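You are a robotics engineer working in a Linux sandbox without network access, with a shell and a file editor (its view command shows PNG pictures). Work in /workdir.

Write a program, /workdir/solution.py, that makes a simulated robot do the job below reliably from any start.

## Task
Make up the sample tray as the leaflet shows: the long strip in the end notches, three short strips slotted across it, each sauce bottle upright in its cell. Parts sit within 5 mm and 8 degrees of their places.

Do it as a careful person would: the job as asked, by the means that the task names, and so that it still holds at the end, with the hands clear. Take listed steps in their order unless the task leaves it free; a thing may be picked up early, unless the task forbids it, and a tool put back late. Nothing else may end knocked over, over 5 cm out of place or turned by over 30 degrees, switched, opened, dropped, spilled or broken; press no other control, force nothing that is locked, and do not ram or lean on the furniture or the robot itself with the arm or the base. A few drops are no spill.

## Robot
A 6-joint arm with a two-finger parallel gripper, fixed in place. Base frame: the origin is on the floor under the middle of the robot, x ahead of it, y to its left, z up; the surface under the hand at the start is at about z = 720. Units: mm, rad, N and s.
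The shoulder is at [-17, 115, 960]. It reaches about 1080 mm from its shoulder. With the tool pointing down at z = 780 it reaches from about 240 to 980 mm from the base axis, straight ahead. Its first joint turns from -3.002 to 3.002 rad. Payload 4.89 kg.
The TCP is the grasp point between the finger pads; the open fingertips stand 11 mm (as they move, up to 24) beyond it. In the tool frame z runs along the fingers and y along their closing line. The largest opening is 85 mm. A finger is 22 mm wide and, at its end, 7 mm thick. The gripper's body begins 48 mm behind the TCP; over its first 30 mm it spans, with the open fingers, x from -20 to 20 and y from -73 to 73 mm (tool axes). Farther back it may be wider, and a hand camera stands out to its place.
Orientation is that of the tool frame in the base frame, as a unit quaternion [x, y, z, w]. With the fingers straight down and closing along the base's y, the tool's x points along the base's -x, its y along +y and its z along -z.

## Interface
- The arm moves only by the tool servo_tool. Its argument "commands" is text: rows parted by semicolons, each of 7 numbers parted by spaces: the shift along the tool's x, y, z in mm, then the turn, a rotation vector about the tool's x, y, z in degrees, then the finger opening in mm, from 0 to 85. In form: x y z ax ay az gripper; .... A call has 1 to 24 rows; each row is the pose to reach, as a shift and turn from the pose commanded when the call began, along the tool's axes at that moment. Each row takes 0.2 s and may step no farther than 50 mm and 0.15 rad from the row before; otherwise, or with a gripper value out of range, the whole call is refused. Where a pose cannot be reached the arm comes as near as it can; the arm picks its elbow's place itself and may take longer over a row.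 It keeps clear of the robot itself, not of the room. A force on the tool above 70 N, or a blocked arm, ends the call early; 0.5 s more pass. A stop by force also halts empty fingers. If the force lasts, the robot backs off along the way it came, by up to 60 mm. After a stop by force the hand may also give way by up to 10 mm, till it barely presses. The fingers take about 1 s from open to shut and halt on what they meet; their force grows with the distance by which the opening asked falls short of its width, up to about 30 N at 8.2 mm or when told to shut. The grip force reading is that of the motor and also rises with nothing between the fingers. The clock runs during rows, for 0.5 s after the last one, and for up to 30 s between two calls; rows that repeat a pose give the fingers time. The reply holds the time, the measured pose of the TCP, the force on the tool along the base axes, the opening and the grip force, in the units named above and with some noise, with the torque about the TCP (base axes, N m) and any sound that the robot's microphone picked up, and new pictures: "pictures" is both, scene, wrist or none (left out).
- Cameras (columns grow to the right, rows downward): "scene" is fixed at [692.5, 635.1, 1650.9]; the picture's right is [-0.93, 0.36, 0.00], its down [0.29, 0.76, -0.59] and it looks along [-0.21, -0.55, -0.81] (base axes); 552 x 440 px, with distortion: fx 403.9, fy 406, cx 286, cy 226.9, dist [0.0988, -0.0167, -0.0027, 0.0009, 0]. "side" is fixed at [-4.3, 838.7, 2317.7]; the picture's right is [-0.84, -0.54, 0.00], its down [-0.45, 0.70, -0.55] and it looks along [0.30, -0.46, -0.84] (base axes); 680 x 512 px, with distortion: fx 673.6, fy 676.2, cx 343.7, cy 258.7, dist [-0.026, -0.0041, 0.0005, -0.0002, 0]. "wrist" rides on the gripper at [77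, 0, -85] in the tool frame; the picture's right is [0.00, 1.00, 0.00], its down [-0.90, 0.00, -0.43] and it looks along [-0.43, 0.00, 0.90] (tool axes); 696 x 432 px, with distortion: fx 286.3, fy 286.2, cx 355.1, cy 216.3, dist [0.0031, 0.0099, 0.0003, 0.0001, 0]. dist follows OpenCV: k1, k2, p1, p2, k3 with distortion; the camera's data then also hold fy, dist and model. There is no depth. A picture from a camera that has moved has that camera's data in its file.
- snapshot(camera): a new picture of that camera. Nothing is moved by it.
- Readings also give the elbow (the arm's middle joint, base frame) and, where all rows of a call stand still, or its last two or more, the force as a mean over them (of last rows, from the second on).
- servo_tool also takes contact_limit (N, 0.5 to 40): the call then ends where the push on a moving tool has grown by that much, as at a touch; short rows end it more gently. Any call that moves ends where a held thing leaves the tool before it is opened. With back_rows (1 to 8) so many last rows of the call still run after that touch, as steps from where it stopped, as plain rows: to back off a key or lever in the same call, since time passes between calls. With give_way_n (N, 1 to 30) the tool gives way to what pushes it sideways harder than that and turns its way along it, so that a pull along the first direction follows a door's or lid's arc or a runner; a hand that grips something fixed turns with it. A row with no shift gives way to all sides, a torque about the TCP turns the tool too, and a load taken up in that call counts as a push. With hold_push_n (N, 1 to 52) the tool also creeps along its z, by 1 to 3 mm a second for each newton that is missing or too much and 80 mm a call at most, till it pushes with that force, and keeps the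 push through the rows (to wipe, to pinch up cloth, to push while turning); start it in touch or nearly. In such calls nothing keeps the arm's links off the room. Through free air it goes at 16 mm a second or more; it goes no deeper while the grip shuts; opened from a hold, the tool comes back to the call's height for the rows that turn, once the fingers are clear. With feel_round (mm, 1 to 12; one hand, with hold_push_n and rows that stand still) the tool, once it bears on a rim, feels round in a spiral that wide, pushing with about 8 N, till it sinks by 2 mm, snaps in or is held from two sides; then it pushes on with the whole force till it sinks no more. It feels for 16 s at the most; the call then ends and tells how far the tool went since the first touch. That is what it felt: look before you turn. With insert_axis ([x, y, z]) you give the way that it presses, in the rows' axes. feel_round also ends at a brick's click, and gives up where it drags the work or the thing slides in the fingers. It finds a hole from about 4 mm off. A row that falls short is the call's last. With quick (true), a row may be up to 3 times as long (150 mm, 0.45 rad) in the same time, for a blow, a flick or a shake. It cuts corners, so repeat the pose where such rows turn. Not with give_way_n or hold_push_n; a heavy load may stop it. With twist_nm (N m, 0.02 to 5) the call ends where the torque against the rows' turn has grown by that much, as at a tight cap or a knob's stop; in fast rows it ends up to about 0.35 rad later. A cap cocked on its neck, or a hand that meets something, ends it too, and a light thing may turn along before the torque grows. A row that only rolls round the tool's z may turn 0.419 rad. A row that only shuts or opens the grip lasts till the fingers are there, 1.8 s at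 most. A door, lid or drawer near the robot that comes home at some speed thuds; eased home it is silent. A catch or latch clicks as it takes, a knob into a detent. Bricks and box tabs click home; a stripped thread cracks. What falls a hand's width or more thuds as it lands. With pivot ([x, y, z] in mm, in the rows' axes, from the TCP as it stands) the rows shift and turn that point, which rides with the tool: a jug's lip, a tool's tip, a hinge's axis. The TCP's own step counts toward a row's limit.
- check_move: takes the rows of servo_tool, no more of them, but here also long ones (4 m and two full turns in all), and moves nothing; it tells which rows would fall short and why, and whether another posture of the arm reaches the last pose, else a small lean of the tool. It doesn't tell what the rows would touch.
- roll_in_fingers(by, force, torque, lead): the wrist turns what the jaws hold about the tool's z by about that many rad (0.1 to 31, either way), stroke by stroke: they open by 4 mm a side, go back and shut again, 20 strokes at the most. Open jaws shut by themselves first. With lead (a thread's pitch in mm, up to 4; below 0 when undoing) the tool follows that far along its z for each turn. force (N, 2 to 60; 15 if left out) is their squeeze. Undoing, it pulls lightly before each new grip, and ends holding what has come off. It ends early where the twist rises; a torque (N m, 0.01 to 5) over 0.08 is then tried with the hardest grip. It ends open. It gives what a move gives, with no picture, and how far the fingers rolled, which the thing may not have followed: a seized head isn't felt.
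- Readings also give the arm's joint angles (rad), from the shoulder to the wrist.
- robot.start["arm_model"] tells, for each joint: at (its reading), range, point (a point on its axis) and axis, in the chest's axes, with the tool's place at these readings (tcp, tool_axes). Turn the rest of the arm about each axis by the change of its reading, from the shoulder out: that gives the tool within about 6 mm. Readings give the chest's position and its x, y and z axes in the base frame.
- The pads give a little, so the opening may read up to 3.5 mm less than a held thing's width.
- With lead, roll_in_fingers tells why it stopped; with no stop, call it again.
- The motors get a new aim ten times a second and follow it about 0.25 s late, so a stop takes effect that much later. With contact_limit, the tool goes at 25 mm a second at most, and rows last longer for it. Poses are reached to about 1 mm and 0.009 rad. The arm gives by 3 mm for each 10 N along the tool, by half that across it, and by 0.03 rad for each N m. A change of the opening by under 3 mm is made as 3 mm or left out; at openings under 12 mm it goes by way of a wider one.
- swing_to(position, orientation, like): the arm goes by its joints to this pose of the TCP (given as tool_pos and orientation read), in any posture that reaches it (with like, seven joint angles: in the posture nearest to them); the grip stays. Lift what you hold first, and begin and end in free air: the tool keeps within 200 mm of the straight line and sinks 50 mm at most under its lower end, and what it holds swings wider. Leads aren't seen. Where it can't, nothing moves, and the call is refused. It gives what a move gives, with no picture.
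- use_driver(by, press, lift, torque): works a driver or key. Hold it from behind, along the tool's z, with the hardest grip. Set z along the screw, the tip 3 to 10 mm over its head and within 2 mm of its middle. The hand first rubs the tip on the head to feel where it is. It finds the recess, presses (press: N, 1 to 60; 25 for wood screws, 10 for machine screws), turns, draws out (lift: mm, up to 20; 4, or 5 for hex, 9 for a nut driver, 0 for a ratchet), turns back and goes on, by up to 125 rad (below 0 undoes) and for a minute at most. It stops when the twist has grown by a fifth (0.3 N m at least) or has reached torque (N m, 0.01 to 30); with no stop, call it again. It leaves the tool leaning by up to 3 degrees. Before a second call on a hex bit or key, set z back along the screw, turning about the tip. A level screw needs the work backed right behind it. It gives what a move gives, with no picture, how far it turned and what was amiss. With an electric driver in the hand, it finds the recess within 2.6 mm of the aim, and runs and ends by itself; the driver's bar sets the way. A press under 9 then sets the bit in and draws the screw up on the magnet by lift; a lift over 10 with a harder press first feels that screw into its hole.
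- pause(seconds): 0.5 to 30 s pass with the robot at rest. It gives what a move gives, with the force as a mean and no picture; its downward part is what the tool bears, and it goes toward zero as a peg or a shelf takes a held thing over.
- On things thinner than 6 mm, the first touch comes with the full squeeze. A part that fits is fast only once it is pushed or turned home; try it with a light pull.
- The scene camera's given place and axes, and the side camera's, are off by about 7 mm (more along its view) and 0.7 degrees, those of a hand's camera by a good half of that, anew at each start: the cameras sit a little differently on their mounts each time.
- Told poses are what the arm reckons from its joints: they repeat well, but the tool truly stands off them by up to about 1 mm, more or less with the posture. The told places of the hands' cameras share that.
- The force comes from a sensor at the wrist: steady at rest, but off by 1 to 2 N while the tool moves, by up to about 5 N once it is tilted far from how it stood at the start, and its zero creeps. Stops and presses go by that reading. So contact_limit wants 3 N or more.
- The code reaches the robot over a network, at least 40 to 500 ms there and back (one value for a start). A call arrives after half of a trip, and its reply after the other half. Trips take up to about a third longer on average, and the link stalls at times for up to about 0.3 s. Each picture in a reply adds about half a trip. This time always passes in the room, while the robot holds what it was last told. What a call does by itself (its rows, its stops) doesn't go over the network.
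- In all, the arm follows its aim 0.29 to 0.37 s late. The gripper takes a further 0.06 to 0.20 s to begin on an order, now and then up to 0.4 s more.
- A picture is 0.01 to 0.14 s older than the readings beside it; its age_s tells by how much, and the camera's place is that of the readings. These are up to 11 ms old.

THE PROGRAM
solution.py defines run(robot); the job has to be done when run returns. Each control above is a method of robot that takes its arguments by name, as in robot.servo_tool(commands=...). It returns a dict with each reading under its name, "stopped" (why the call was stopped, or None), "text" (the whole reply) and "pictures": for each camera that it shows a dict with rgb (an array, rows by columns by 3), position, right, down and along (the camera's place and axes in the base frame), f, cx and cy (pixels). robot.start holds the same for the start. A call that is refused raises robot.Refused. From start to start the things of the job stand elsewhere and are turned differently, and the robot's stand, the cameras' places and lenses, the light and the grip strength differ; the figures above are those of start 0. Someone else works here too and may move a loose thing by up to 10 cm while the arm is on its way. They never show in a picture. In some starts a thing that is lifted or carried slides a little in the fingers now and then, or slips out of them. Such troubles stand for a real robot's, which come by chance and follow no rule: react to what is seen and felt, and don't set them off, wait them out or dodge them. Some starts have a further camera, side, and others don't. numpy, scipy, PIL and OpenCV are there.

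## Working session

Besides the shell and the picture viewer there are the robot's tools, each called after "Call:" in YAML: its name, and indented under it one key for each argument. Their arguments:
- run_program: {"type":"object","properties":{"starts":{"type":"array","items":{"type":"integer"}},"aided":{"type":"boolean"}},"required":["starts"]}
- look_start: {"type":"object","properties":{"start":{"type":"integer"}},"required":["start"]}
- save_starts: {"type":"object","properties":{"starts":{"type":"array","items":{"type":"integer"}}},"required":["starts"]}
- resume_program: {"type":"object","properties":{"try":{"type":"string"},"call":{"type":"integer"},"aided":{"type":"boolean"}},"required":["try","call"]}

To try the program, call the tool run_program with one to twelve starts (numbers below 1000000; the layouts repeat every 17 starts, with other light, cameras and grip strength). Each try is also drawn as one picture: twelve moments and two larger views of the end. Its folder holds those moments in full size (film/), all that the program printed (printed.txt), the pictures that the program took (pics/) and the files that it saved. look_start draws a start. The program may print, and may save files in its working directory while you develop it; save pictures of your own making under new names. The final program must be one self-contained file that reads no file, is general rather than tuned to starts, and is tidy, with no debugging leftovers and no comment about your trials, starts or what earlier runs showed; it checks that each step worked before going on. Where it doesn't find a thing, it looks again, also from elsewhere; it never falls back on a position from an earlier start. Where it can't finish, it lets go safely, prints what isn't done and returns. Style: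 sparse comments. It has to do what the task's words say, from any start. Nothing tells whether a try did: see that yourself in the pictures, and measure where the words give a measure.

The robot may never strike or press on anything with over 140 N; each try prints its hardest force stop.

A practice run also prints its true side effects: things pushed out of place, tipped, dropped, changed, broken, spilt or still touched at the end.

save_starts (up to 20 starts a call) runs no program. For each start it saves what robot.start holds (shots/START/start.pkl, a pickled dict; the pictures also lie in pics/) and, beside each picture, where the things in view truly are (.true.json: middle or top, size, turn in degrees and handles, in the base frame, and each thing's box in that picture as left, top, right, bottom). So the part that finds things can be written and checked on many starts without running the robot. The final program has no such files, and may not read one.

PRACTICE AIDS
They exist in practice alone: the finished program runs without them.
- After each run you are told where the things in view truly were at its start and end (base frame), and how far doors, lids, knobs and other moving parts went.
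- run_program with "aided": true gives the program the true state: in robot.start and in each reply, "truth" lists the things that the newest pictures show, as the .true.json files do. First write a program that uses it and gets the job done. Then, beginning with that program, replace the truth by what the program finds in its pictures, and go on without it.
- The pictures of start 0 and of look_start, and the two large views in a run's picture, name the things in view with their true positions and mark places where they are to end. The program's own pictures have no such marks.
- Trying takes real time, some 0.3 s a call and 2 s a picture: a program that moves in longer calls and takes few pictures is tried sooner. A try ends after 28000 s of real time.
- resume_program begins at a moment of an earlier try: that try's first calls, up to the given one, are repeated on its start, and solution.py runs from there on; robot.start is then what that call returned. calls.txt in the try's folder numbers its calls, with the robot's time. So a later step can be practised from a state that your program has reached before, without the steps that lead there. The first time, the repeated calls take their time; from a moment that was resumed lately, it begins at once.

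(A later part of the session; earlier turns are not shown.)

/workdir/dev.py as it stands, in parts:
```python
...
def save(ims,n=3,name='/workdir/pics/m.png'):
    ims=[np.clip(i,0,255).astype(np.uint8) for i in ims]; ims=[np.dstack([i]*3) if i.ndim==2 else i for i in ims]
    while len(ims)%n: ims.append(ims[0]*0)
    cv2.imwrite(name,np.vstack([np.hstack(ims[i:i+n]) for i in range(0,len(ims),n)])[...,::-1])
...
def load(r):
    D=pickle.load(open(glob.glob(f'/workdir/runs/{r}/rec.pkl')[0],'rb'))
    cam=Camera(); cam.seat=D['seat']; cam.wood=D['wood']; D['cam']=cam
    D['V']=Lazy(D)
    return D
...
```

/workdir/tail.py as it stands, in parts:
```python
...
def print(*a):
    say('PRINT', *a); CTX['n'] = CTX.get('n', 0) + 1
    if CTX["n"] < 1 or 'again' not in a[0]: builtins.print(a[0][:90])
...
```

```bash
cd /workdir; cat src/f_work.py
```

```text
# ---------------------------------------------------------------- the job

class Grip:
    """A way to take a part: the tool's pose in the part's frame, the opening to come with, and the width held."""

    def __init__(self, T, opening, width):
        self.pose, self.opening, self.width = T, opening, width
        self.by_edges = width == STRIP_HIGH


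def top_grips(thing):
    """Grips from above on a part that stands."""
    if thing.is_bottle:
        return [Grip(pose((0, 0, 109), turn(UP, yaw) @ DOWN), 48, 2 * CAP_R) for yaw in range(0, 360, 15)]
    # A short strip is held beside its slot, so that the fingers pass the long strip.
    hold = pose((20 * (thing.shape is SHORT), 26, 0), ON_EDGE.T @ DOWN)
    return [Grip(pose(R=turn(Y, yaw)) @ hold, 20, STRIP_THICK) for yaw in (0, 180)]


def side_grips(bottle, holds, leans):
    """Grips on a bottle that has fallen. A lean below zero comes from the nozzle's side."""
    overhead = [UP] if abs(bottle.top[2]) < 0.9 else [turn(UP, yaw) @ X for yaw in range(0, 360, 45)]
    for side, (along, short, opening, width), lean in product(unit(np.cross(bottle.top, overhead)), holds, leans):
        z = turn(side, lean) @ np.cross(bottle.top, side)
        for x in (np.cross(side, z), np.cross(z, side)):
            tool = pose(apply(bottle.pose, along * UP) - short * z, np.c_[x, np.cross(z, x), z])
            yield Grip(inverse(bottle.pose) @ tool, opening, width)


def face_grips(strip, sides=(0,), skews=(0,)):
    """Grips on a fallen strip's faces, over its top edge (side 0), an end (90, 270) or its bottom edge (180)."""
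    for opening, side, skew, flip, overlap in product((28, 16), sides, skews, (0, 180), (16, 24)):
        out, shifts = (strip.shape.length / 2, (0, -15, 15)) if side % 180 else (STRIP_HIGH / 2, (-20, 20, -30, 30))
        for shift in shifts:
            edge = pose(R=turn(UP, side)) @ pose((shift, out, 0), turn(UP, skew))
            yield Grip(edge @ pose((0, tip_length(0) - overlap, 0), turn(Y, flip) @ ON_EDGE.T @ DOWN), opening, STRIP_THICK)


def edge_grips(strip):
    """Light grips across a strip that lies, by its long edges."""
    face_up = pose(R=turn(Y, 180 * (strip.pose[2, 2] < 0)))
    return [Grip(face_up @ pose((side * x, 0, tip_length(68)), turn(UP, yaw) @ DOWN), 68, STRIP_HIGH)
            for x in np.arange(0, strip.shape.length / 2 - 5, 12.5) for side in (1, -1) for yaw in (0, 180)]


# Holds on a fallen bottle: how far along it, how far the TCP stays short of its axis, the opening, the width.
BODY_HOLD, CAP_HOLD = (46, 5.5, 57, 2 * BODY_R), (97, 5.5, 34, 2 * CAP_R)
TIGHT_HOLDS = [(along, short, 2 * r + 6, 2 * r) for short in (5.5, 14)
               for along, r in ((46, BODY_R), (62, BODY_R), (16, BODY_R), (96, CAP_R), (100, CAP_R))]
NUDGES = [(0, 0), (0, 1), (0, -1), (1, 0), (-1, 0), (1.4, 1.4), (-1.4, -1.4), (1.4, -1.4), (-1.4, 1.4),
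          (0, 2.2), (0, -2.2), (2.6, 0), (-2.6, 0)]


class Job(Bench):
    def __init__(self, robot):
        super().__init__(Arm(robot))
        self.taken_at = None
        self.tried, self.redone, self.misses = [], [], Counter()

    def merit(self, T, room, enough=6):
        """Ranks tool poses: first by room, then by how little the hand has to turn."""
        turned = Rotation.from_matrix(T[:3, :3].T @ self.board[:3, :3] @ DOWN).magnitude()
        return min(room, enough) - 0.3 * turned

    def ranked(self, thing, grips, least, without=None):
        """The grips that there is room for: the best first, and those already tried last."""
        rated = []
        for k, grip in enumerate(grips):
            T = thing.pose @ grip.pose
            merit = self.merit(T, self.hand_room(T, grip.opening, without or thing, not grip.by_edges, grip.width))
            tries = sum(apart(T, P) < 10 and abs(T - P)[:3, :3].max() < 0.12 for P in self.tried)
            if merit > least:
                rated.append((3 * tries - merit + 1e-3 * k, grip))
        return [grip for _, grip in sorted(rated, key=lambda r: r[0])]

    def take(self, thing, grip):
        arm, tool = self.arm, thing.pose @ grip.pose
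        self.tried.append(tool)
        arm.travel(tool @ pose((0, 0, -50)), self.headroom, grip.opening, touch=None if thing.upright else 8)
        if arm.move(tool @ pose((0, 0, 4 * grip.by_edges)), step=4, touch=5):
            if (inverse(tool) @ arm.tool)[2, 3] < -3:
                raise Setback(f"the fingers met something short of the {thing.name}")
            arm.move(arm.aim @ pose((0, 0, -1.5)))
        # Card buckles when it is squeezed edge to edge, so that grip only just closes on it.
        arm.move(opening=STRIP_HIGH - 2 if grip.by_edges else 0)
        if not max(grip.width - 5, 1.2) < arm.gap < grip.width + 3:
            raise Setback(f"the fingers missed the {thing.name}")
        self.loose.remove(thing)
        self.taken_at = arm.aim, grip.opening
        arm.held = Thing(thing.shape, inverse(arm.aim) @ thing.pose)
        arm.held.pose[1, 3] = 0
        arm.shift(30 * UP, step=8)
        self.check_hold()
        self.misses[thing.shape] = 0

    def release(self, opening, look=False):
        arm = self.arm
        arm.held = None
        arm.move(opening=opening)
        arm.move(arm.aim @ pose((0, 0, -60)), step=12, look=look)

    def set_down(self, tool, opening, slide=0):
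        """Lowers the held part till it rests, slides it the last stretch, and lets go."""
        arm = self.arm
        self.carry(shifted(tool, 25 * UP - slide))
        self.check_hold()
        if arm.move(shifted(tool, -6 * UP - slide), step=3, touch=4):
            arm.shift(UP)
        if np.any(slide):
            arm.shift(slide, step=10)
        thing = arm.held.moved(tool)
        self.release(opening)
        self.loose.append(thing)
        return thing

    def clear_hand(self):
        """Puts back what is still held, and draws the hand away."""
        arm = self.arm
        if arm.holds():
            return self.set_down(*self.taken_at)
        if arm.held:
            arm.held, self.fell_at = None, arm.tool[:3, 3]
        if self.board is not None and arm.tool[2, 3] < self.headroom:
            with suppress(Setback):
                self.release(min(arm.gap + 10, 85))
            arm.aim = arm.tool

    def seat_pose(self, place):
        """Where the tool has to be for the held part to sit in its place."""
        arm, target = self.arm, self.tray @ place.pose
        turns = [turn(UP, yaw) for yaw in range(0, 360, 15)] if place.is_bottle else [np.eye(3), turn(Y, 180)]
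        poses = [target @ pose(R=R) @ inverse(arm.held.pose) for R in turns]
        return max(poses, key=lambda T: self.merit(T, self.hand_room(T, arm.gap + 8), enough=3))

    def insert(self, place):
        """Carries the held part over its place and feels it in. Returns how far above its seat the hand stopped."""
        arm = self.arm
        rise, slack, nudge = (82, 24, 2.6) if place.is_bottle else (70, 15, 1.1)
        view = self.carry(shifted(self.seat_pose(place), rise * UP), look=True)
        self.check_hold()
        self.follow_tray([view])
        seat = self.seat_pose(place)
        if apart(arm.aim, shifted(seat, rise * UP)) > 5:
            self.carry(shifted(seat, rise * UP))
        lift = rise
        for x, y in NUDGES:
            aim = shifted(seat, nudge * (self.tray[:3, :2] @ ([y, x] if place.shape is LONG else [x, y])))
            arm.move(shifted(aim, lift * UP))
            self.check_hold()
            touched = arm.move(shifted(aim, -4 * UP), step=4, touch=4.5)
            short = arm.tool[2, 3] - seat[2, 3]
            if short < slack:
                if place.is_bottle:
                    # A sway about the cell's middle straightens short strips that stand askew.
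                    middle = shifted(seat, (arm.aim[2, 3] - seat[2, 3] + 1.5 * touched) * UP)
                    for sway in (1.5, -1.5, 0):
                        arm.move(shifted(middle, sway * self.tray[:3, 1]), step=4)
                self.release(33 if place.is_bottle else 14, look=True)
                return short
            lift = short + 4
            arm.shift(4 * UP)
        raise Setback(f"the {place.name} does not go in")

    def press_home(self, place):
        """Pushes a strip down with the shut fingertips on both sides of its middle; true if it is down."""
        arm, strip, proud = self.arm, place.moved(self.tray), []
        yaw = (heading((inverse(self.board) @ strip.pose)[:3, 2]) + 90) % 180 - 90
        for side in (1, -1):
            spot = apply(strip.pose, (side * (70 if strip.shape is LONG else 22), STRIP_HIGH / 2, 0))
            tool = pose(spot + tip_length(0) * UP, self.board[:3, :3] @ turn(UP, yaw) @ DOWN)
            arm.travel(shifted(tool, 25 * UP), tool[2, 3], 0)
            arm.move(shifted(tool, -8 * UP), step=3, touch=12)
            proud.append(arm.tool[2, 3] - tool[2, 3])
        arm.shift(30 * UP)
        return np.abs(proud).max() < 3

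    def confirm(self, place):
        """Checks that pictures show the part in its place; where the first leaves doubt, it looks from both sides."""
        views = [self.arm.view()] if place.is_bottle else self.tray_views([(0, -20, 20)])
        self.follow_tray(views)
        seen = self.measure(place, views)
        if seen.support < 0.55 or self.offset(place, seen) > 3:
            self.judge(place, self.tray_views(((0, -25, -20), (0, 5, 20))), 0.4)

    def judge(self, place, views, least):
        """Takes a place as empty again if its part is not seen there, and notes what is not quite right."""
        seen = self.measure(place, views)
        if seen.support < least:
            self.filled.remove(place)
            raise Setback(f"the {place.name} is not in its place")
        if place.is_bottle and self.offset(place, seen) > 3.3:
            self.redo(place, views)
        if place.shape is SHORT and angle(seen.pose[:3, 0], self.tray[:3, 0]) > 5.5:
            self.redo(min(STAGES[2], key=lambda cell: seen.distance(cell.moved(self.tray).middle)), views)

    def redo(self, cell, views):
        """Has a bottle set in once more, which centres it and straightens the strips beside it."""
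        if cell in self.filled and self.redone.count(cell) < 3:
            self.loose.append(self.measure(cell, views))
            self.redone.append(cell)
            self.filled.remove(cell)

    def offset(self, place, seen):
        return np.linalg.norm(seen.middle - place.moved(self.tray).middle)

    def shift_to(self, thing, grip, poses, margin=22, then=None, slide=0):
        """Moves the part to the first of these poses that leaves room, also for the next grip; false if there is none."""
        for T in poses:
            there = Thing(thing.shape, T)
            tool = there.pose @ grip.pose
            if (self.room(there.spheres(), thing, floor=False) > margin
                    and all(self.hand_room(P, grip.opening, thing, floor=False) > 5 for P in (tool, shifted(tool, -slide)))
                    and (then is None or then(there))):
                self.take(thing, grip)
                self.set_down(tool, grip.opening, slide)
                return True
        return False

    def make_room(self, thing, within):
        """Stands the upright bottle that is nearest to the thing somewhere else; false if none is within that distance."""
        def distance(bottle):
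            return thing.distance(bottle.spheres()[:, :3]).min()

        in_tray = {place.moved(self.tray): place for place in self.filled}
        bottle = min((t for t in [*in_tray, *self.loose] if t.is_bottle and t.upright), key=distance, default=None)
        if bottle is None or distance(bottle) > within:
            return False
        if bottle in in_tray:
            self.filled.remove(in_tray[bottle])
            self.loose.append(bottle)
        self.inspect(bottle)
        spots = [T @ pose(R=self.board[:3, :3].T @ bottle.pose[:3, :3]) for T in self.free_spots((0, -260, 0), [0])]
        spots = [T for T in spots if thing.distance(T[:3, 3]) > 130]
        return any(self.shift_to(bottle, grip, spots) for grip in self.ranked(bottle, top_grips(bottle), -3)[:1])

    def righting_grips(self, bottle):
        grips = [*side_grips(bottle, [BODY_HOLD], [-45]), *side_grips(bottle, [CAP_HOLD], [-90, -65])]
        return self.ranked(bottle, grips, 3 if self.over_tray(bottle.middle, 20) else 0.5)

    def stand_up(self, bottle):
        """Stands a fallen bottle up, or else lays it in the open, where that can be done."""
        def lay_down(holds, least):
            for grip in self.ranked(bottle, side_grips(bottle, holds, (20, 30, 10, 0, -20, 45)), least)[:3]:
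                back = -unit(grip.pose[:3, 2] * [1, 1, 0])
                laid = pose((-BOTTLE_HIGH / 2, 0, BODY_R), np.array([UP, np.cross(back, UP), back]))
                if self.shift_to(bottle, grip, [T @ laid for T in spots], then=self.righting_grips):
                    return True
            return False

        spots = self.free_spots((-20, -230, 0), (-90, 90, 180, 0, -45, 45))
        standing = [T @ pose(R=swing(bottle.top, UP) @ bottle.pose[:3, :3]) for T in spots]
        on_tray = self.over_tray(bottle.middle, 20)
        # A hand that lies low needs much room, which is not sure near the leaflet.
        low = apply(inverse(self.board), bottle.middle)[0] < 130 and self.misses[bottle.shape] % 3
        if not (low and any(self.shift_to(bottle, grip, standing) for grip in self.righting_grips(bottle)[:3])
                or lay_down([BODY_HOLD], 3 * on_tray) or lay_down(TIGHT_HOLDS, 2 * on_tray)):
            if self.make_room(bottle, 70):
                return self.stand_up(bottle)
            if not lay_down(TIGHT_HOLDS, -3 * min(self.misses[bottle.shape], 3)):
                raise Setback(f"there is no room to take the {bottle.name}")
        if on_tray:
            self.survey()

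    def pinches(self, strip, least, without=None):
        """The edge grips that there is room for; the fingertips may come down on the ground."""
        def lands(grip):
            tips = apply(strip.pose @ grip.pose, corners((-8, 8), (-37, 37), [tip_length(grip.opening)]))
            return min(t.distance(tips).min() for t in self.floor()) > -2

        return self.ranked(strip, filter(lands, edge_grips(strip)), least, without)

    def push(self, strip):
        """Pushes a strip along the ground by one of its edges, to where it can be pinched; false if it can't."""
        arm, flat = self.arm, apart(self.flattened(strip.pose), strip.pose) < 1
        room = min(self.room(strip.spheres(), strip, flat), 0) - 2
        halves = (strip.pose[:3, :2] * (strip.shape.length, STRIP_HIGH)).T / 2
        for distance, to_edge in product((40, 70, 100, 140), (*halves, *-halves)):
            way = -unit(to_edge * [1, 1, 0])
            there = Thing(strip.shape, self.flattened(shifted(strip.pose, distance * way)))
            steps = [pose(way * by) for by in np.linspace(0, distance, 5)]
            if (angle(way, -to_edge) > 20 or abs(apply(inverse(self.board), there.middle)[0]) > 120
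                    or not self.pinches(there, 3, strip)
                    or any(self.room(strip.moved(step).spheres(), strip, flat) < room for step in steps)):
                continue
            tips = strip.middle + to_edge - 17 * way - 4 * UP
            for (opening, lean), flip in product(((26, 0), (0, 0), (0, 30)), (0, 180)):
                R = turn(unit(np.cross(tips, UP)), lean) @ turn(UP, heading(way) + flip) @ DOWN
                tool = pose(tips - tip_length(opening) * R[:, 2], R)
                if (self.hand_room(tool, opening, strip) > -4 - lean / 6
                        and all(self.hand_room(step @ tool, opening, strip, floor=False) > 1 for step in steps)):
                    arm.travel(shifted(tool, 23 * UP), self.headroom, opening, touch=8)
                    arm.move(tool, step=3, touch=4)
                    arm.shift((distance + 6) * way, step=5, touch=8)
                    arm.shift(20 * UP - 5 * way, step=8)
                    self.fell_at = there.middle
                    self.survey()
                    return True
        return False

    def lay_over_edge(self, strip, least):
        """Takes a strip by its long edges to the table beside the board, and slides its top edge out over the table's edge."""
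        flat = pose(STRIP_THICK / 2 * UP, turn(UP, 90) @ turn(Y, 180 * (strip.pose[2, 2] < 0)))
        beside = BOARD_SIZE[1] / 2 + strip.shape.length / 2 + 25
        poses = [self.board @ pose((TABLE_EDGE + 11, beside + y, -BOARD_THICK), turn(UP, yaw)) @ flat
                 for yaw, y in product((28, 20, 38), (0, 25))]
        poses = [T for T in poses if self.ranked(Thing(strip.shape, T), face_grips(Thing(strip.shape, T)), 4, strip)]
        return any(self.shift_to(strip, grip, poses, 8, slide=-stretch * self.board[:3, 0])
                   for stretch, grip in product((100, 65, 30), self.pinches(strip, least)))

    def topple(self, strip, least):
        """Takes a strip by its faces at any edge, and lets it sink flat in the open."""
        for grip in self.ranked(strip, face_grips(strip, (0, 90, 180, 270), (0, -30, 30)), least)[:3]:
            leaning = pose(R=turn(X, 45) @ DOWN @ grip.pose[:3, :3].T)
            leaning[2, 3] = -apply(leaning, strip.shape.points)[:, 2].min()
            if self.shift_to(strip, grip, [T @ leaning for T in self.free_spots((-80, 150, 0), (0, 180, 90, -90))]):
                self.fell_at = self.loose[-1].middle
                self.survey()
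                return True
        return False

    def lay_out(self, strip):
        """Brings a fallen strip a step nearer to where its top edge can be taken; after misses, in another way."""
        ways = [(self.lay_over_edge, 0), (self.topple, 0), (self.push,), (self.lay_over_edge, -5), (self.topple, -5)]
        first = (self.misses[strip.shape] - 1) // 2 % len(ways)
        if not (any(way(strip, *least) for way, *least in ways[first:] + ways[:first]) or self.make_room(strip, 70)):
            raise Setback(f"there is no room to take the {strip.name}")

    def ready_grips(self, thing):
        """Grips with which the part can go straight into the tray."""
        if thing.upright:
            return self.ranked(thing, top_grips(thing), -3)
        return [] if thing.is_bottle else self.ranked(thing, face_grips(thing), 0.5)

    def advance(self, places):
        """Does the next thing that is needed to fill one of these places."""
        def rank(pair):
            place, thing = pair
            # Of lying bottles the one nearest the table's edge goes first, so that no neighbour is rolled toward it.
            lying = 0 if thing.upright else apply(inverse(self.board), thing.middle)[0] - TABLE_EDGE + 50
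            front_row = place.pose[0, 3] < 0
            return (self.offset(place, thing) > 12, not self.over_tray(thing.middle, 20), self.visits(thing) // 2,
                    thing in blocked, front_row, lying, places.index(place), apart(thing.pose, self.tray))

        pairs = ([(places[0], bottle) for bottle in self.lying_on_tray()]
                 or [(place, thing) for place in places for thing in self.loose if thing.shape is place.shape])
        if not pairs:
            raise Setback(f"no {places[0].name} is to be seen")
        blocked = [t for t in {thing for _, thing in pairs} if t.upright and not self.ready_grips(t)]
        place, thing = min(pairs, key=rank)
        if thing.upright and self.offset(place, thing) < 3 and place not in self.redone:
            self.loose.remove(thing)
        elif not thing.is_bottle and self.make_room(place.moved(self.tray), 30):
            return
        elif not self.bring(thing, place):
            return
        self.filled.append(place)
        self.confirm(place)

    def bring(self, thing, place):
        """Puts the part in its place; false if it could only be brought a step nearer to that."""
        self.misses[thing.shape] += 1
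        self.visited.append(thing.middle)
        self.inspect(thing)
        grips = self.ready_grips(thing) if thing.shape is place.shape else []
        if not grips:
            (self.stand_up if thing.is_bottle else self.lay_out)(thing)
            return False
        self.take(thing, grips[0])
        short = self.insert(place)
        if not (place.is_bottle or short < 2 or self.press_home(place)):
            raise Setback(f"the {place.name} does not go down")
        return True

    def review(self):
        views = self.tray_views(((0, -20, 22), (0, -20, -22), (0, 12, -22), (0, 12, 22)), 280)
        self.follow_tray(views)
        for place in filter(lambda place: place in self.filled, PLACES):
            self.judge(place, views, 0.25)

    def work(self):
        """Goes on till the tray is made up, or till many steps in a row have brought it no further."""
        next_look, most, idle = self.get_bearings, 0, 0
        while idle < 30:
            try:
                if next_look:
                    self.clear_hand()
                    next_look()
                    next_look = None
                if self.open_places():
                    self.advance(self.open_places())
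                if not self.open_places():
                    self.review()
                    if not self.open_places():
                        return
            except (Setback, self.arm.robot.Refused) as setback:
                print(f"Trying again: {setback}")
                next_look = next_look or self.survey
            most, idle = (len(self.filled), 0) if len(self.filled) > most else (most, idle + 1)
        with suppress(Setback, self.arm.robot.Refused):
            self.clear_hand()
            self.arm.shift(max(self.arm.robot.start["tool_pos"][2] - self.arm.aim[2, 3], 0) * UP)


def run(robot):
    job = Job(robot)
    job.work()
    missing = [place.name for place in PLACES if place not in job.filled]
    print("Not in the tray: " + ", ".join(missing) if missing else "The tray is made up.")
```

```bash
cd /workdir; ls runs/037_start714/pics | grep png | tr '\n' ' ' | cut -c1-3500; echo; cat runs/037_start714/pics/$(ls runs/037_start714/pics | grep json | sed -n 60p) | head -c 800
```

```text
000_scene.png 000_side.png 000_wrist.png 001_wrist.png 002_wrist.png 003_wrist.png 005_wrist.png 006_wrist.png 007_wrist.png 009_wrist.png 010_wrist.png 012_wrist.png 013_wrist.png 015_wrist.png 016_wrist.png 018_wrist.png 030_wrist.png 035_wrist.png 037_wrist.png 040_wrist.png 042_wrist.png 052_wrist.png 057_wrist.png 059_wrist.png 062_wrist.png 063_wrist.png 077_wrist.png 082_wrist.png 092_wrist.png 095_wrist.png 096_wrist.png 109_wrist.png 110_wrist.png 111_wrist.png 112_wrist.png 113_wrist.png 115_wrist.png 116_wrist.png 119_wrist.png 120_wrist.png 121_wrist.png 122_wrist.png 124_wrist.png 125_wrist.png 127_wrist.png 128_wrist.png 129_wrist.png 131_wrist.png 132_wrist.png 133_wrist.png 134_wrist.png 135_wrist.png 137_wrist.png 138_wrist.png 154_wrist.png 155_wrist.png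 156_wrist.png 159_wrist.png 175_wrist.png 179_wrist.png 188_wrist.png 189_wrist.png 199_wrist.png 207_wrist.png 208_wrist.png 219_wrist.png 226_wrist.png 227_wrist.png 237_wrist.png 245_wrist.png 246_wrist.png 256_wrist.png 257_wrist.png 258_wrist.png 259_wrist.png 260_wrist.png 261_wrist.png 262_wrist.png 263_wrist.png 272_wrist.png 279_wrist.png 281_wrist.png 291_wrist.png 299_wrist.png 300_wrist.png 309_wrist.png 317_wrist.png 319_wrist.png 321_wrist.png 333_wrist.png 334_wrist.png 335_wrist.png 336_wrist.png 337_wrist.png 338_wrist.png 339_wrist.png 340_wrist.png 343_wrist.png 350_wrist.png 351_wrist.png 352_wrist.png 353_wrist.png 354_wrist.png 355_wrist.png 357_wrist.png 358_wrist.png 359_wrist.png 375_wrist.png 376_wrist.png 392_wrist.png 400_wrist.png 408_wrist.png 409_wrist.png 410_wrist.png 411_wrist.png 412_wrist.png 413_wrist.png 414_wrist.png 415_wrist.png 416_wrist.png 417_wrist.png 418_wrist.png 419_wrist.png 420_wrist.png 421_wrist.png 422_wrist.png 424_wrist.png 425_wrist.png 426_wrist.png 427_wrist.png 428_wrist.png 429_wrist.png 430_wrist.png 431_wrist.png 432_wrist.png 433_wrist.png 434_wrist.png 435_wrist.png 436_wrist.png 437_wrist.png 438_wrist.png 440_wrist.png 441_wrist.png 442_wrist.png 443_wrist.png 444_wrist.png 445_wrist.png 446_wrist.png 447_wrist.png 448_wrist.png 449_wrist.png 450_wrist.png 451_wrist.png 452_wrist.png 453_wrist.png 454_wrist.png 464_wrist.png 465_wrist.png 466_wrist.png 467_wrist.png 468_wrist.png 469_wrist.png 470_wrist.png 471_wrist.png 472_wrist.png 473_wrist.png 474_wrist.png 475_wrist.png 476_wrist.png 477_wrist.png 479_wrist.png 480_wrist.png 481_wrist.png 482_wrist.png 483_wrist.png 484_wrist.png 485_wrist.png 486_wrist.png 487_wrist.png 488_wrist.png 489_wrist.png 490_wrist.png 491_wrist.png 492_wrist.png 493_wrist.png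 494_wrist.png 495_wrist.png 496_wrist.png 498_wrist.png 499_wrist.png 500_wrist.png 501_wrist.png 502_wrist.png 503_wrist.png 504_wrist.png 505_wrist.png 506_wrist.png 507_wrist.png 508_wrist.png 509_wrist.png 510_wrist.png 511_wrist.png 512_wrist.png 513_wrist.png 514_wrist.png 515_wrist.png 517_wrist.png 518_wrist.png 519_wrist.png 520_wrist.png 521_wrist.png 522_wrist.png 523_wrist.png 524_wrist.png 525_wrist.png 526_wrist.png 527_wrist.png 528_wrist.png 529_wrist.png 530_wrist.png 531_wrist.png 532_wrist.png 533_wrist.png 534_wrist.png 535_wrist.png 536_wrist.png 537_wrist.png 539_wrist.png 540_wrist.png 541_wrist.png 542_wrist.png 543_wrist.png 544_wrist.png 545_wrist.png 546_wrist.png 547_wrist.png 548_wrist.png 549_wrist.png 550_wrist.png 551_wrist.png 552_wrist.png 553_wrist.png 554_wrist.png 555_wrist.png 556_wrist.png 557_wrist.png 558_wrist.png 559_wrist.png 561_wrist.png 562_wrist.png 5

{"position": [493.7, 129.3, 950.2], "right": [0.0031, 1.0, 0.0017], "down": [0.9033, -0.0036, 0.4291], "along": [0.4291, 0.0002, -0.9033], "f": 286.3, "cx": 355.1, "cy": 216.3, "fy": 286.2, "dist": [0.0031, 0.0099, 0.0003, 0.0001, 0], "model": "radial", "age_s": 0.043}
```

View /workdir/runs/037_start714/film/07_663s.png

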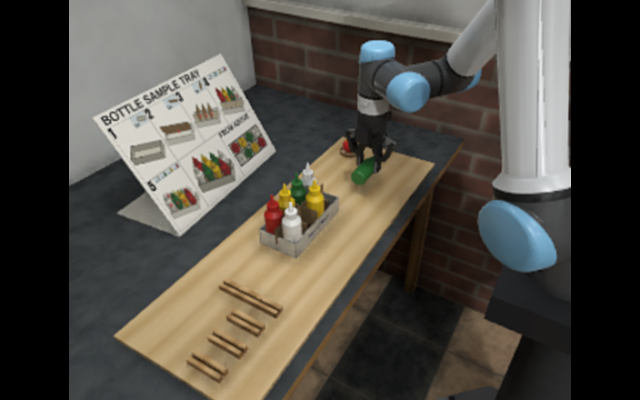

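```bash
cd /workdir; python3 - <<'E'
from PIL import Image, ImageDraw
ids=[256,263,300,319,321,333,334,336,338,340,343,350,351,352,354,357,359,375,376,392]
t={int(l.split()[0]):l.split()[1] for l in open('runs/037_start714/calls.txt') if l.split()[0].isdigit()}
W,H=400,248
S=Image.new('RGB',(W*4,H*5))
for k,i in enumerate(ids):
    im=Image.open(f'runs/037_start714/pics/{i:03d}_wrist.png').resize((W,H))
    ImageDraw.Draw(im).text((4,4),f'{i} {t.get(i)} s',fill=(255,255,0))
    S.paste(im,(k%4*W,k//4*H))
S.save('/tmp/sheet714.png')
E
cat runs/037_start714/pics/000_scene.true.json 2>/dev/null | head -c 1500; ls shots | head -80 | tr '\n' ' '
```

```text
0 1 10 11 12 13 14 15 16 2 3 4 5 6 600 601 602 603 604 605 606 607 608 609 610 611 612 613 614 615 616 617 618 619 7 8 9 
```

View /tmp/sheet714.png

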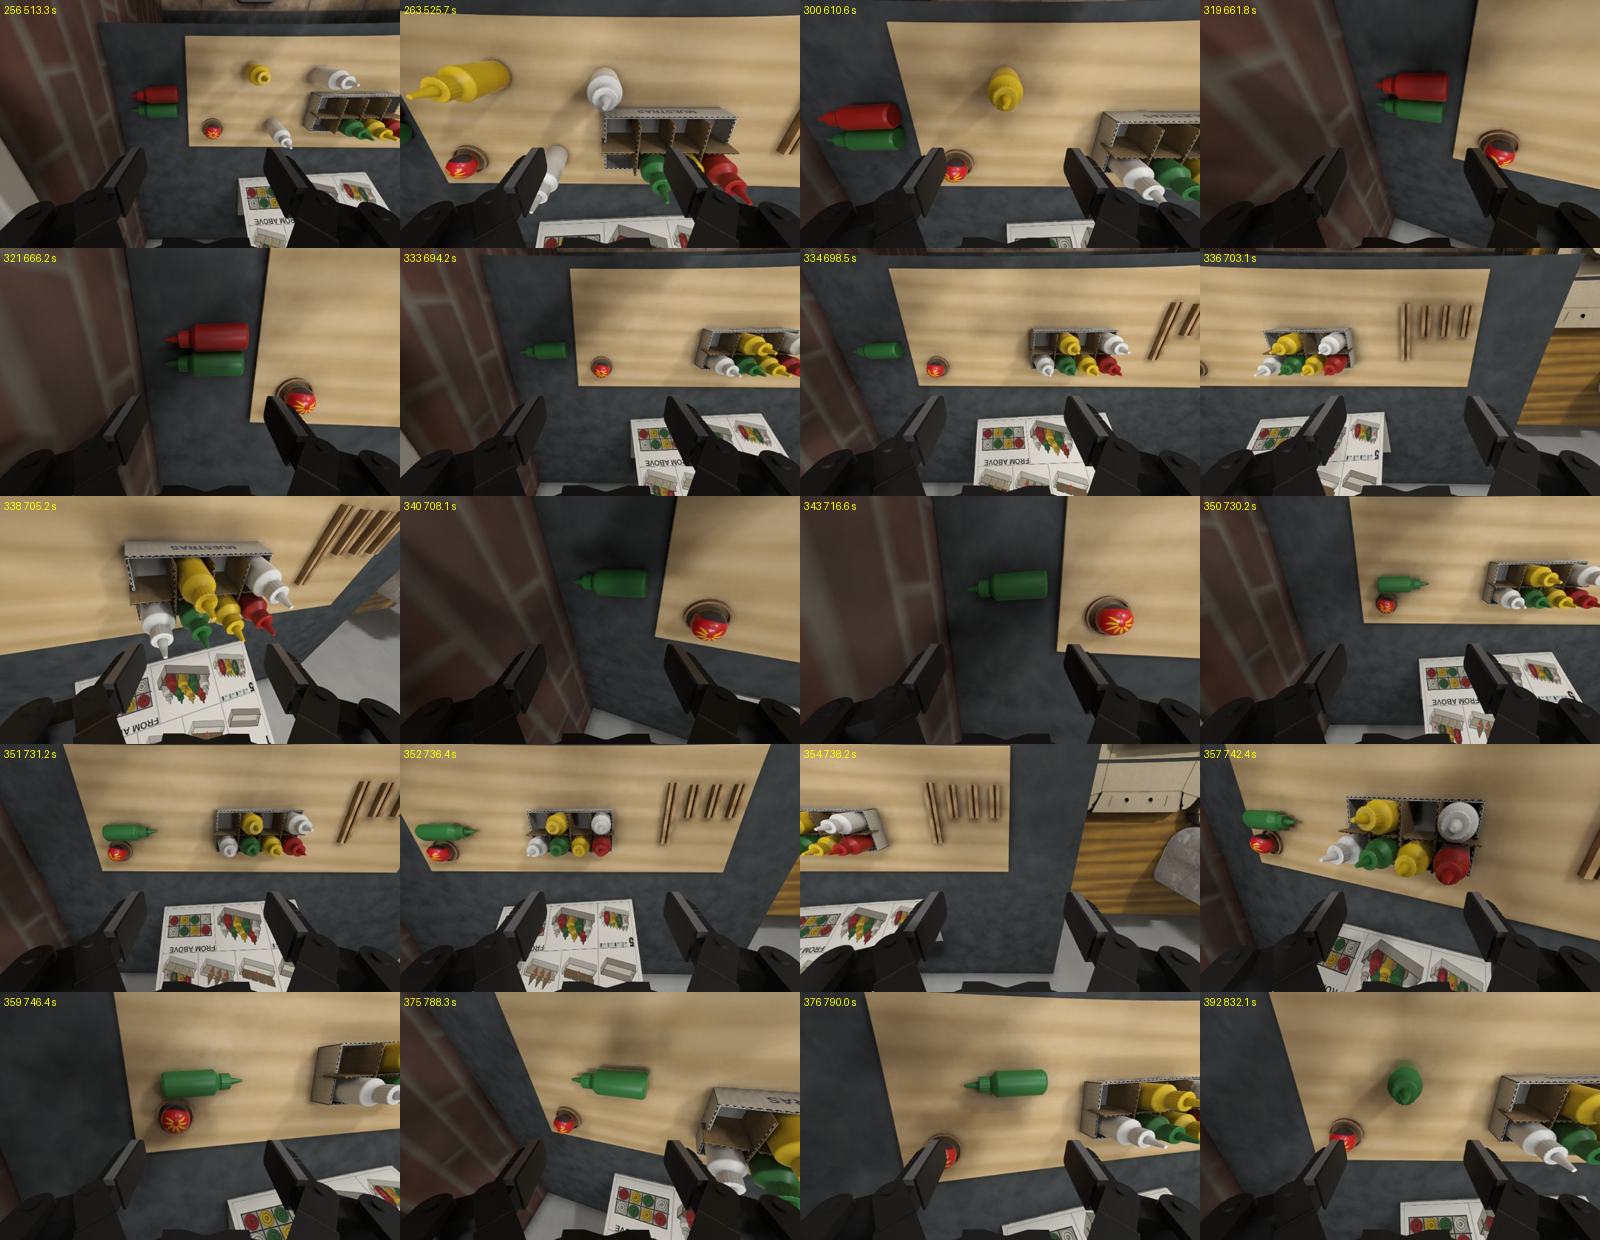

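```bash
cd /workdir; python3 - <<'E'
from PIL import Image, ImageDraw
import json
ids=[450,451,452,453,454,464,465,466]
t={int(l.split()[0]):l.split()[1] for l in open('runs/037_start714/calls.txt') if l.split()[0].isdigit()}
W,H=400,248
S=Image.new('RGB',(W*4,H*2))
for k,i in enumerate(ids):
    im=Image.open(f'runs/037_start714/pics/{i:03d}_wrist.png').resize((W,H))
    ImageDraw.Draw(im).text((4,4),f'{i} {t.get(i)} s',fill=(255,255,0))
    S.paste(im,(k%4*W,k//4*H))
    print(i,json.load(open(f'runs/037_start714/pics/{i:03d}_wrist.json'))['position'])
S.save('/tmp/sheet714b.png')
E
sed -n '319,334p;452,465p' runs/037_start714/calls.txt
```

```text
450 [504.6, -218.1, 1157.2]
451 [466.4, 2.2, 957.8]
452 [554.2, 163.1, 995.8]
453 [537.5, -183.8, 964.6]
454 [640.8, -312.8, 1002.5]
464 [441.8, -290.8, 1158.3]
465 [442.1, -110.4, 1158.3]
466 [443.9, 89.1, 1158.6]
319 661.8 s servo_tool
320 663.5 s servo_tool
321 666.2 s servo_tool
322 667.1 s servo_tool
323 668.6 s servo_tool
324 670.3 s servo_tool
325 671.3 s servo_tool
326 674.8 s servo_tool
327 676.7 s servo_tool
328 680.4 s servo_tool
329 685.6 s servo_tool
330 688.8 s servo_tool
331 690.9 s servo_tool
332 692.4 s servo_tool
333 694.2 s servo_tool
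334 698.5 s servo_tool
452 990.6 s servo_tool
453 993.0 s servo_tool
454 994.7 s servo_tool
455 996.4 s servo_tool
456 998.1 s servo_tool
457 1002.5 s servo_tool
458 1004.6 s servo_tool
459 1009.8 s servo_tool
460 1012.0 s servo_tool
461 1013.7 s servo_tool
462 1015.4 s servo_tool
463 1017.1 s servo_tool
464 1021.3 s servo_tool
465 1023.5 s servo_tool
```

View /tmp/sheet714b.png

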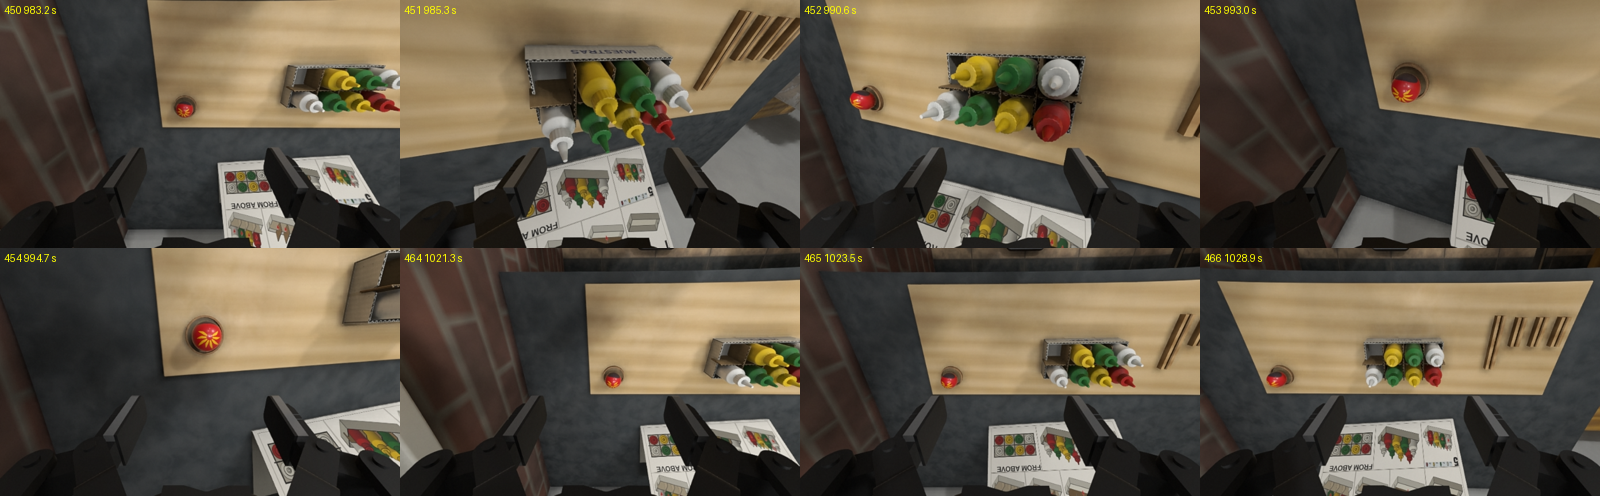

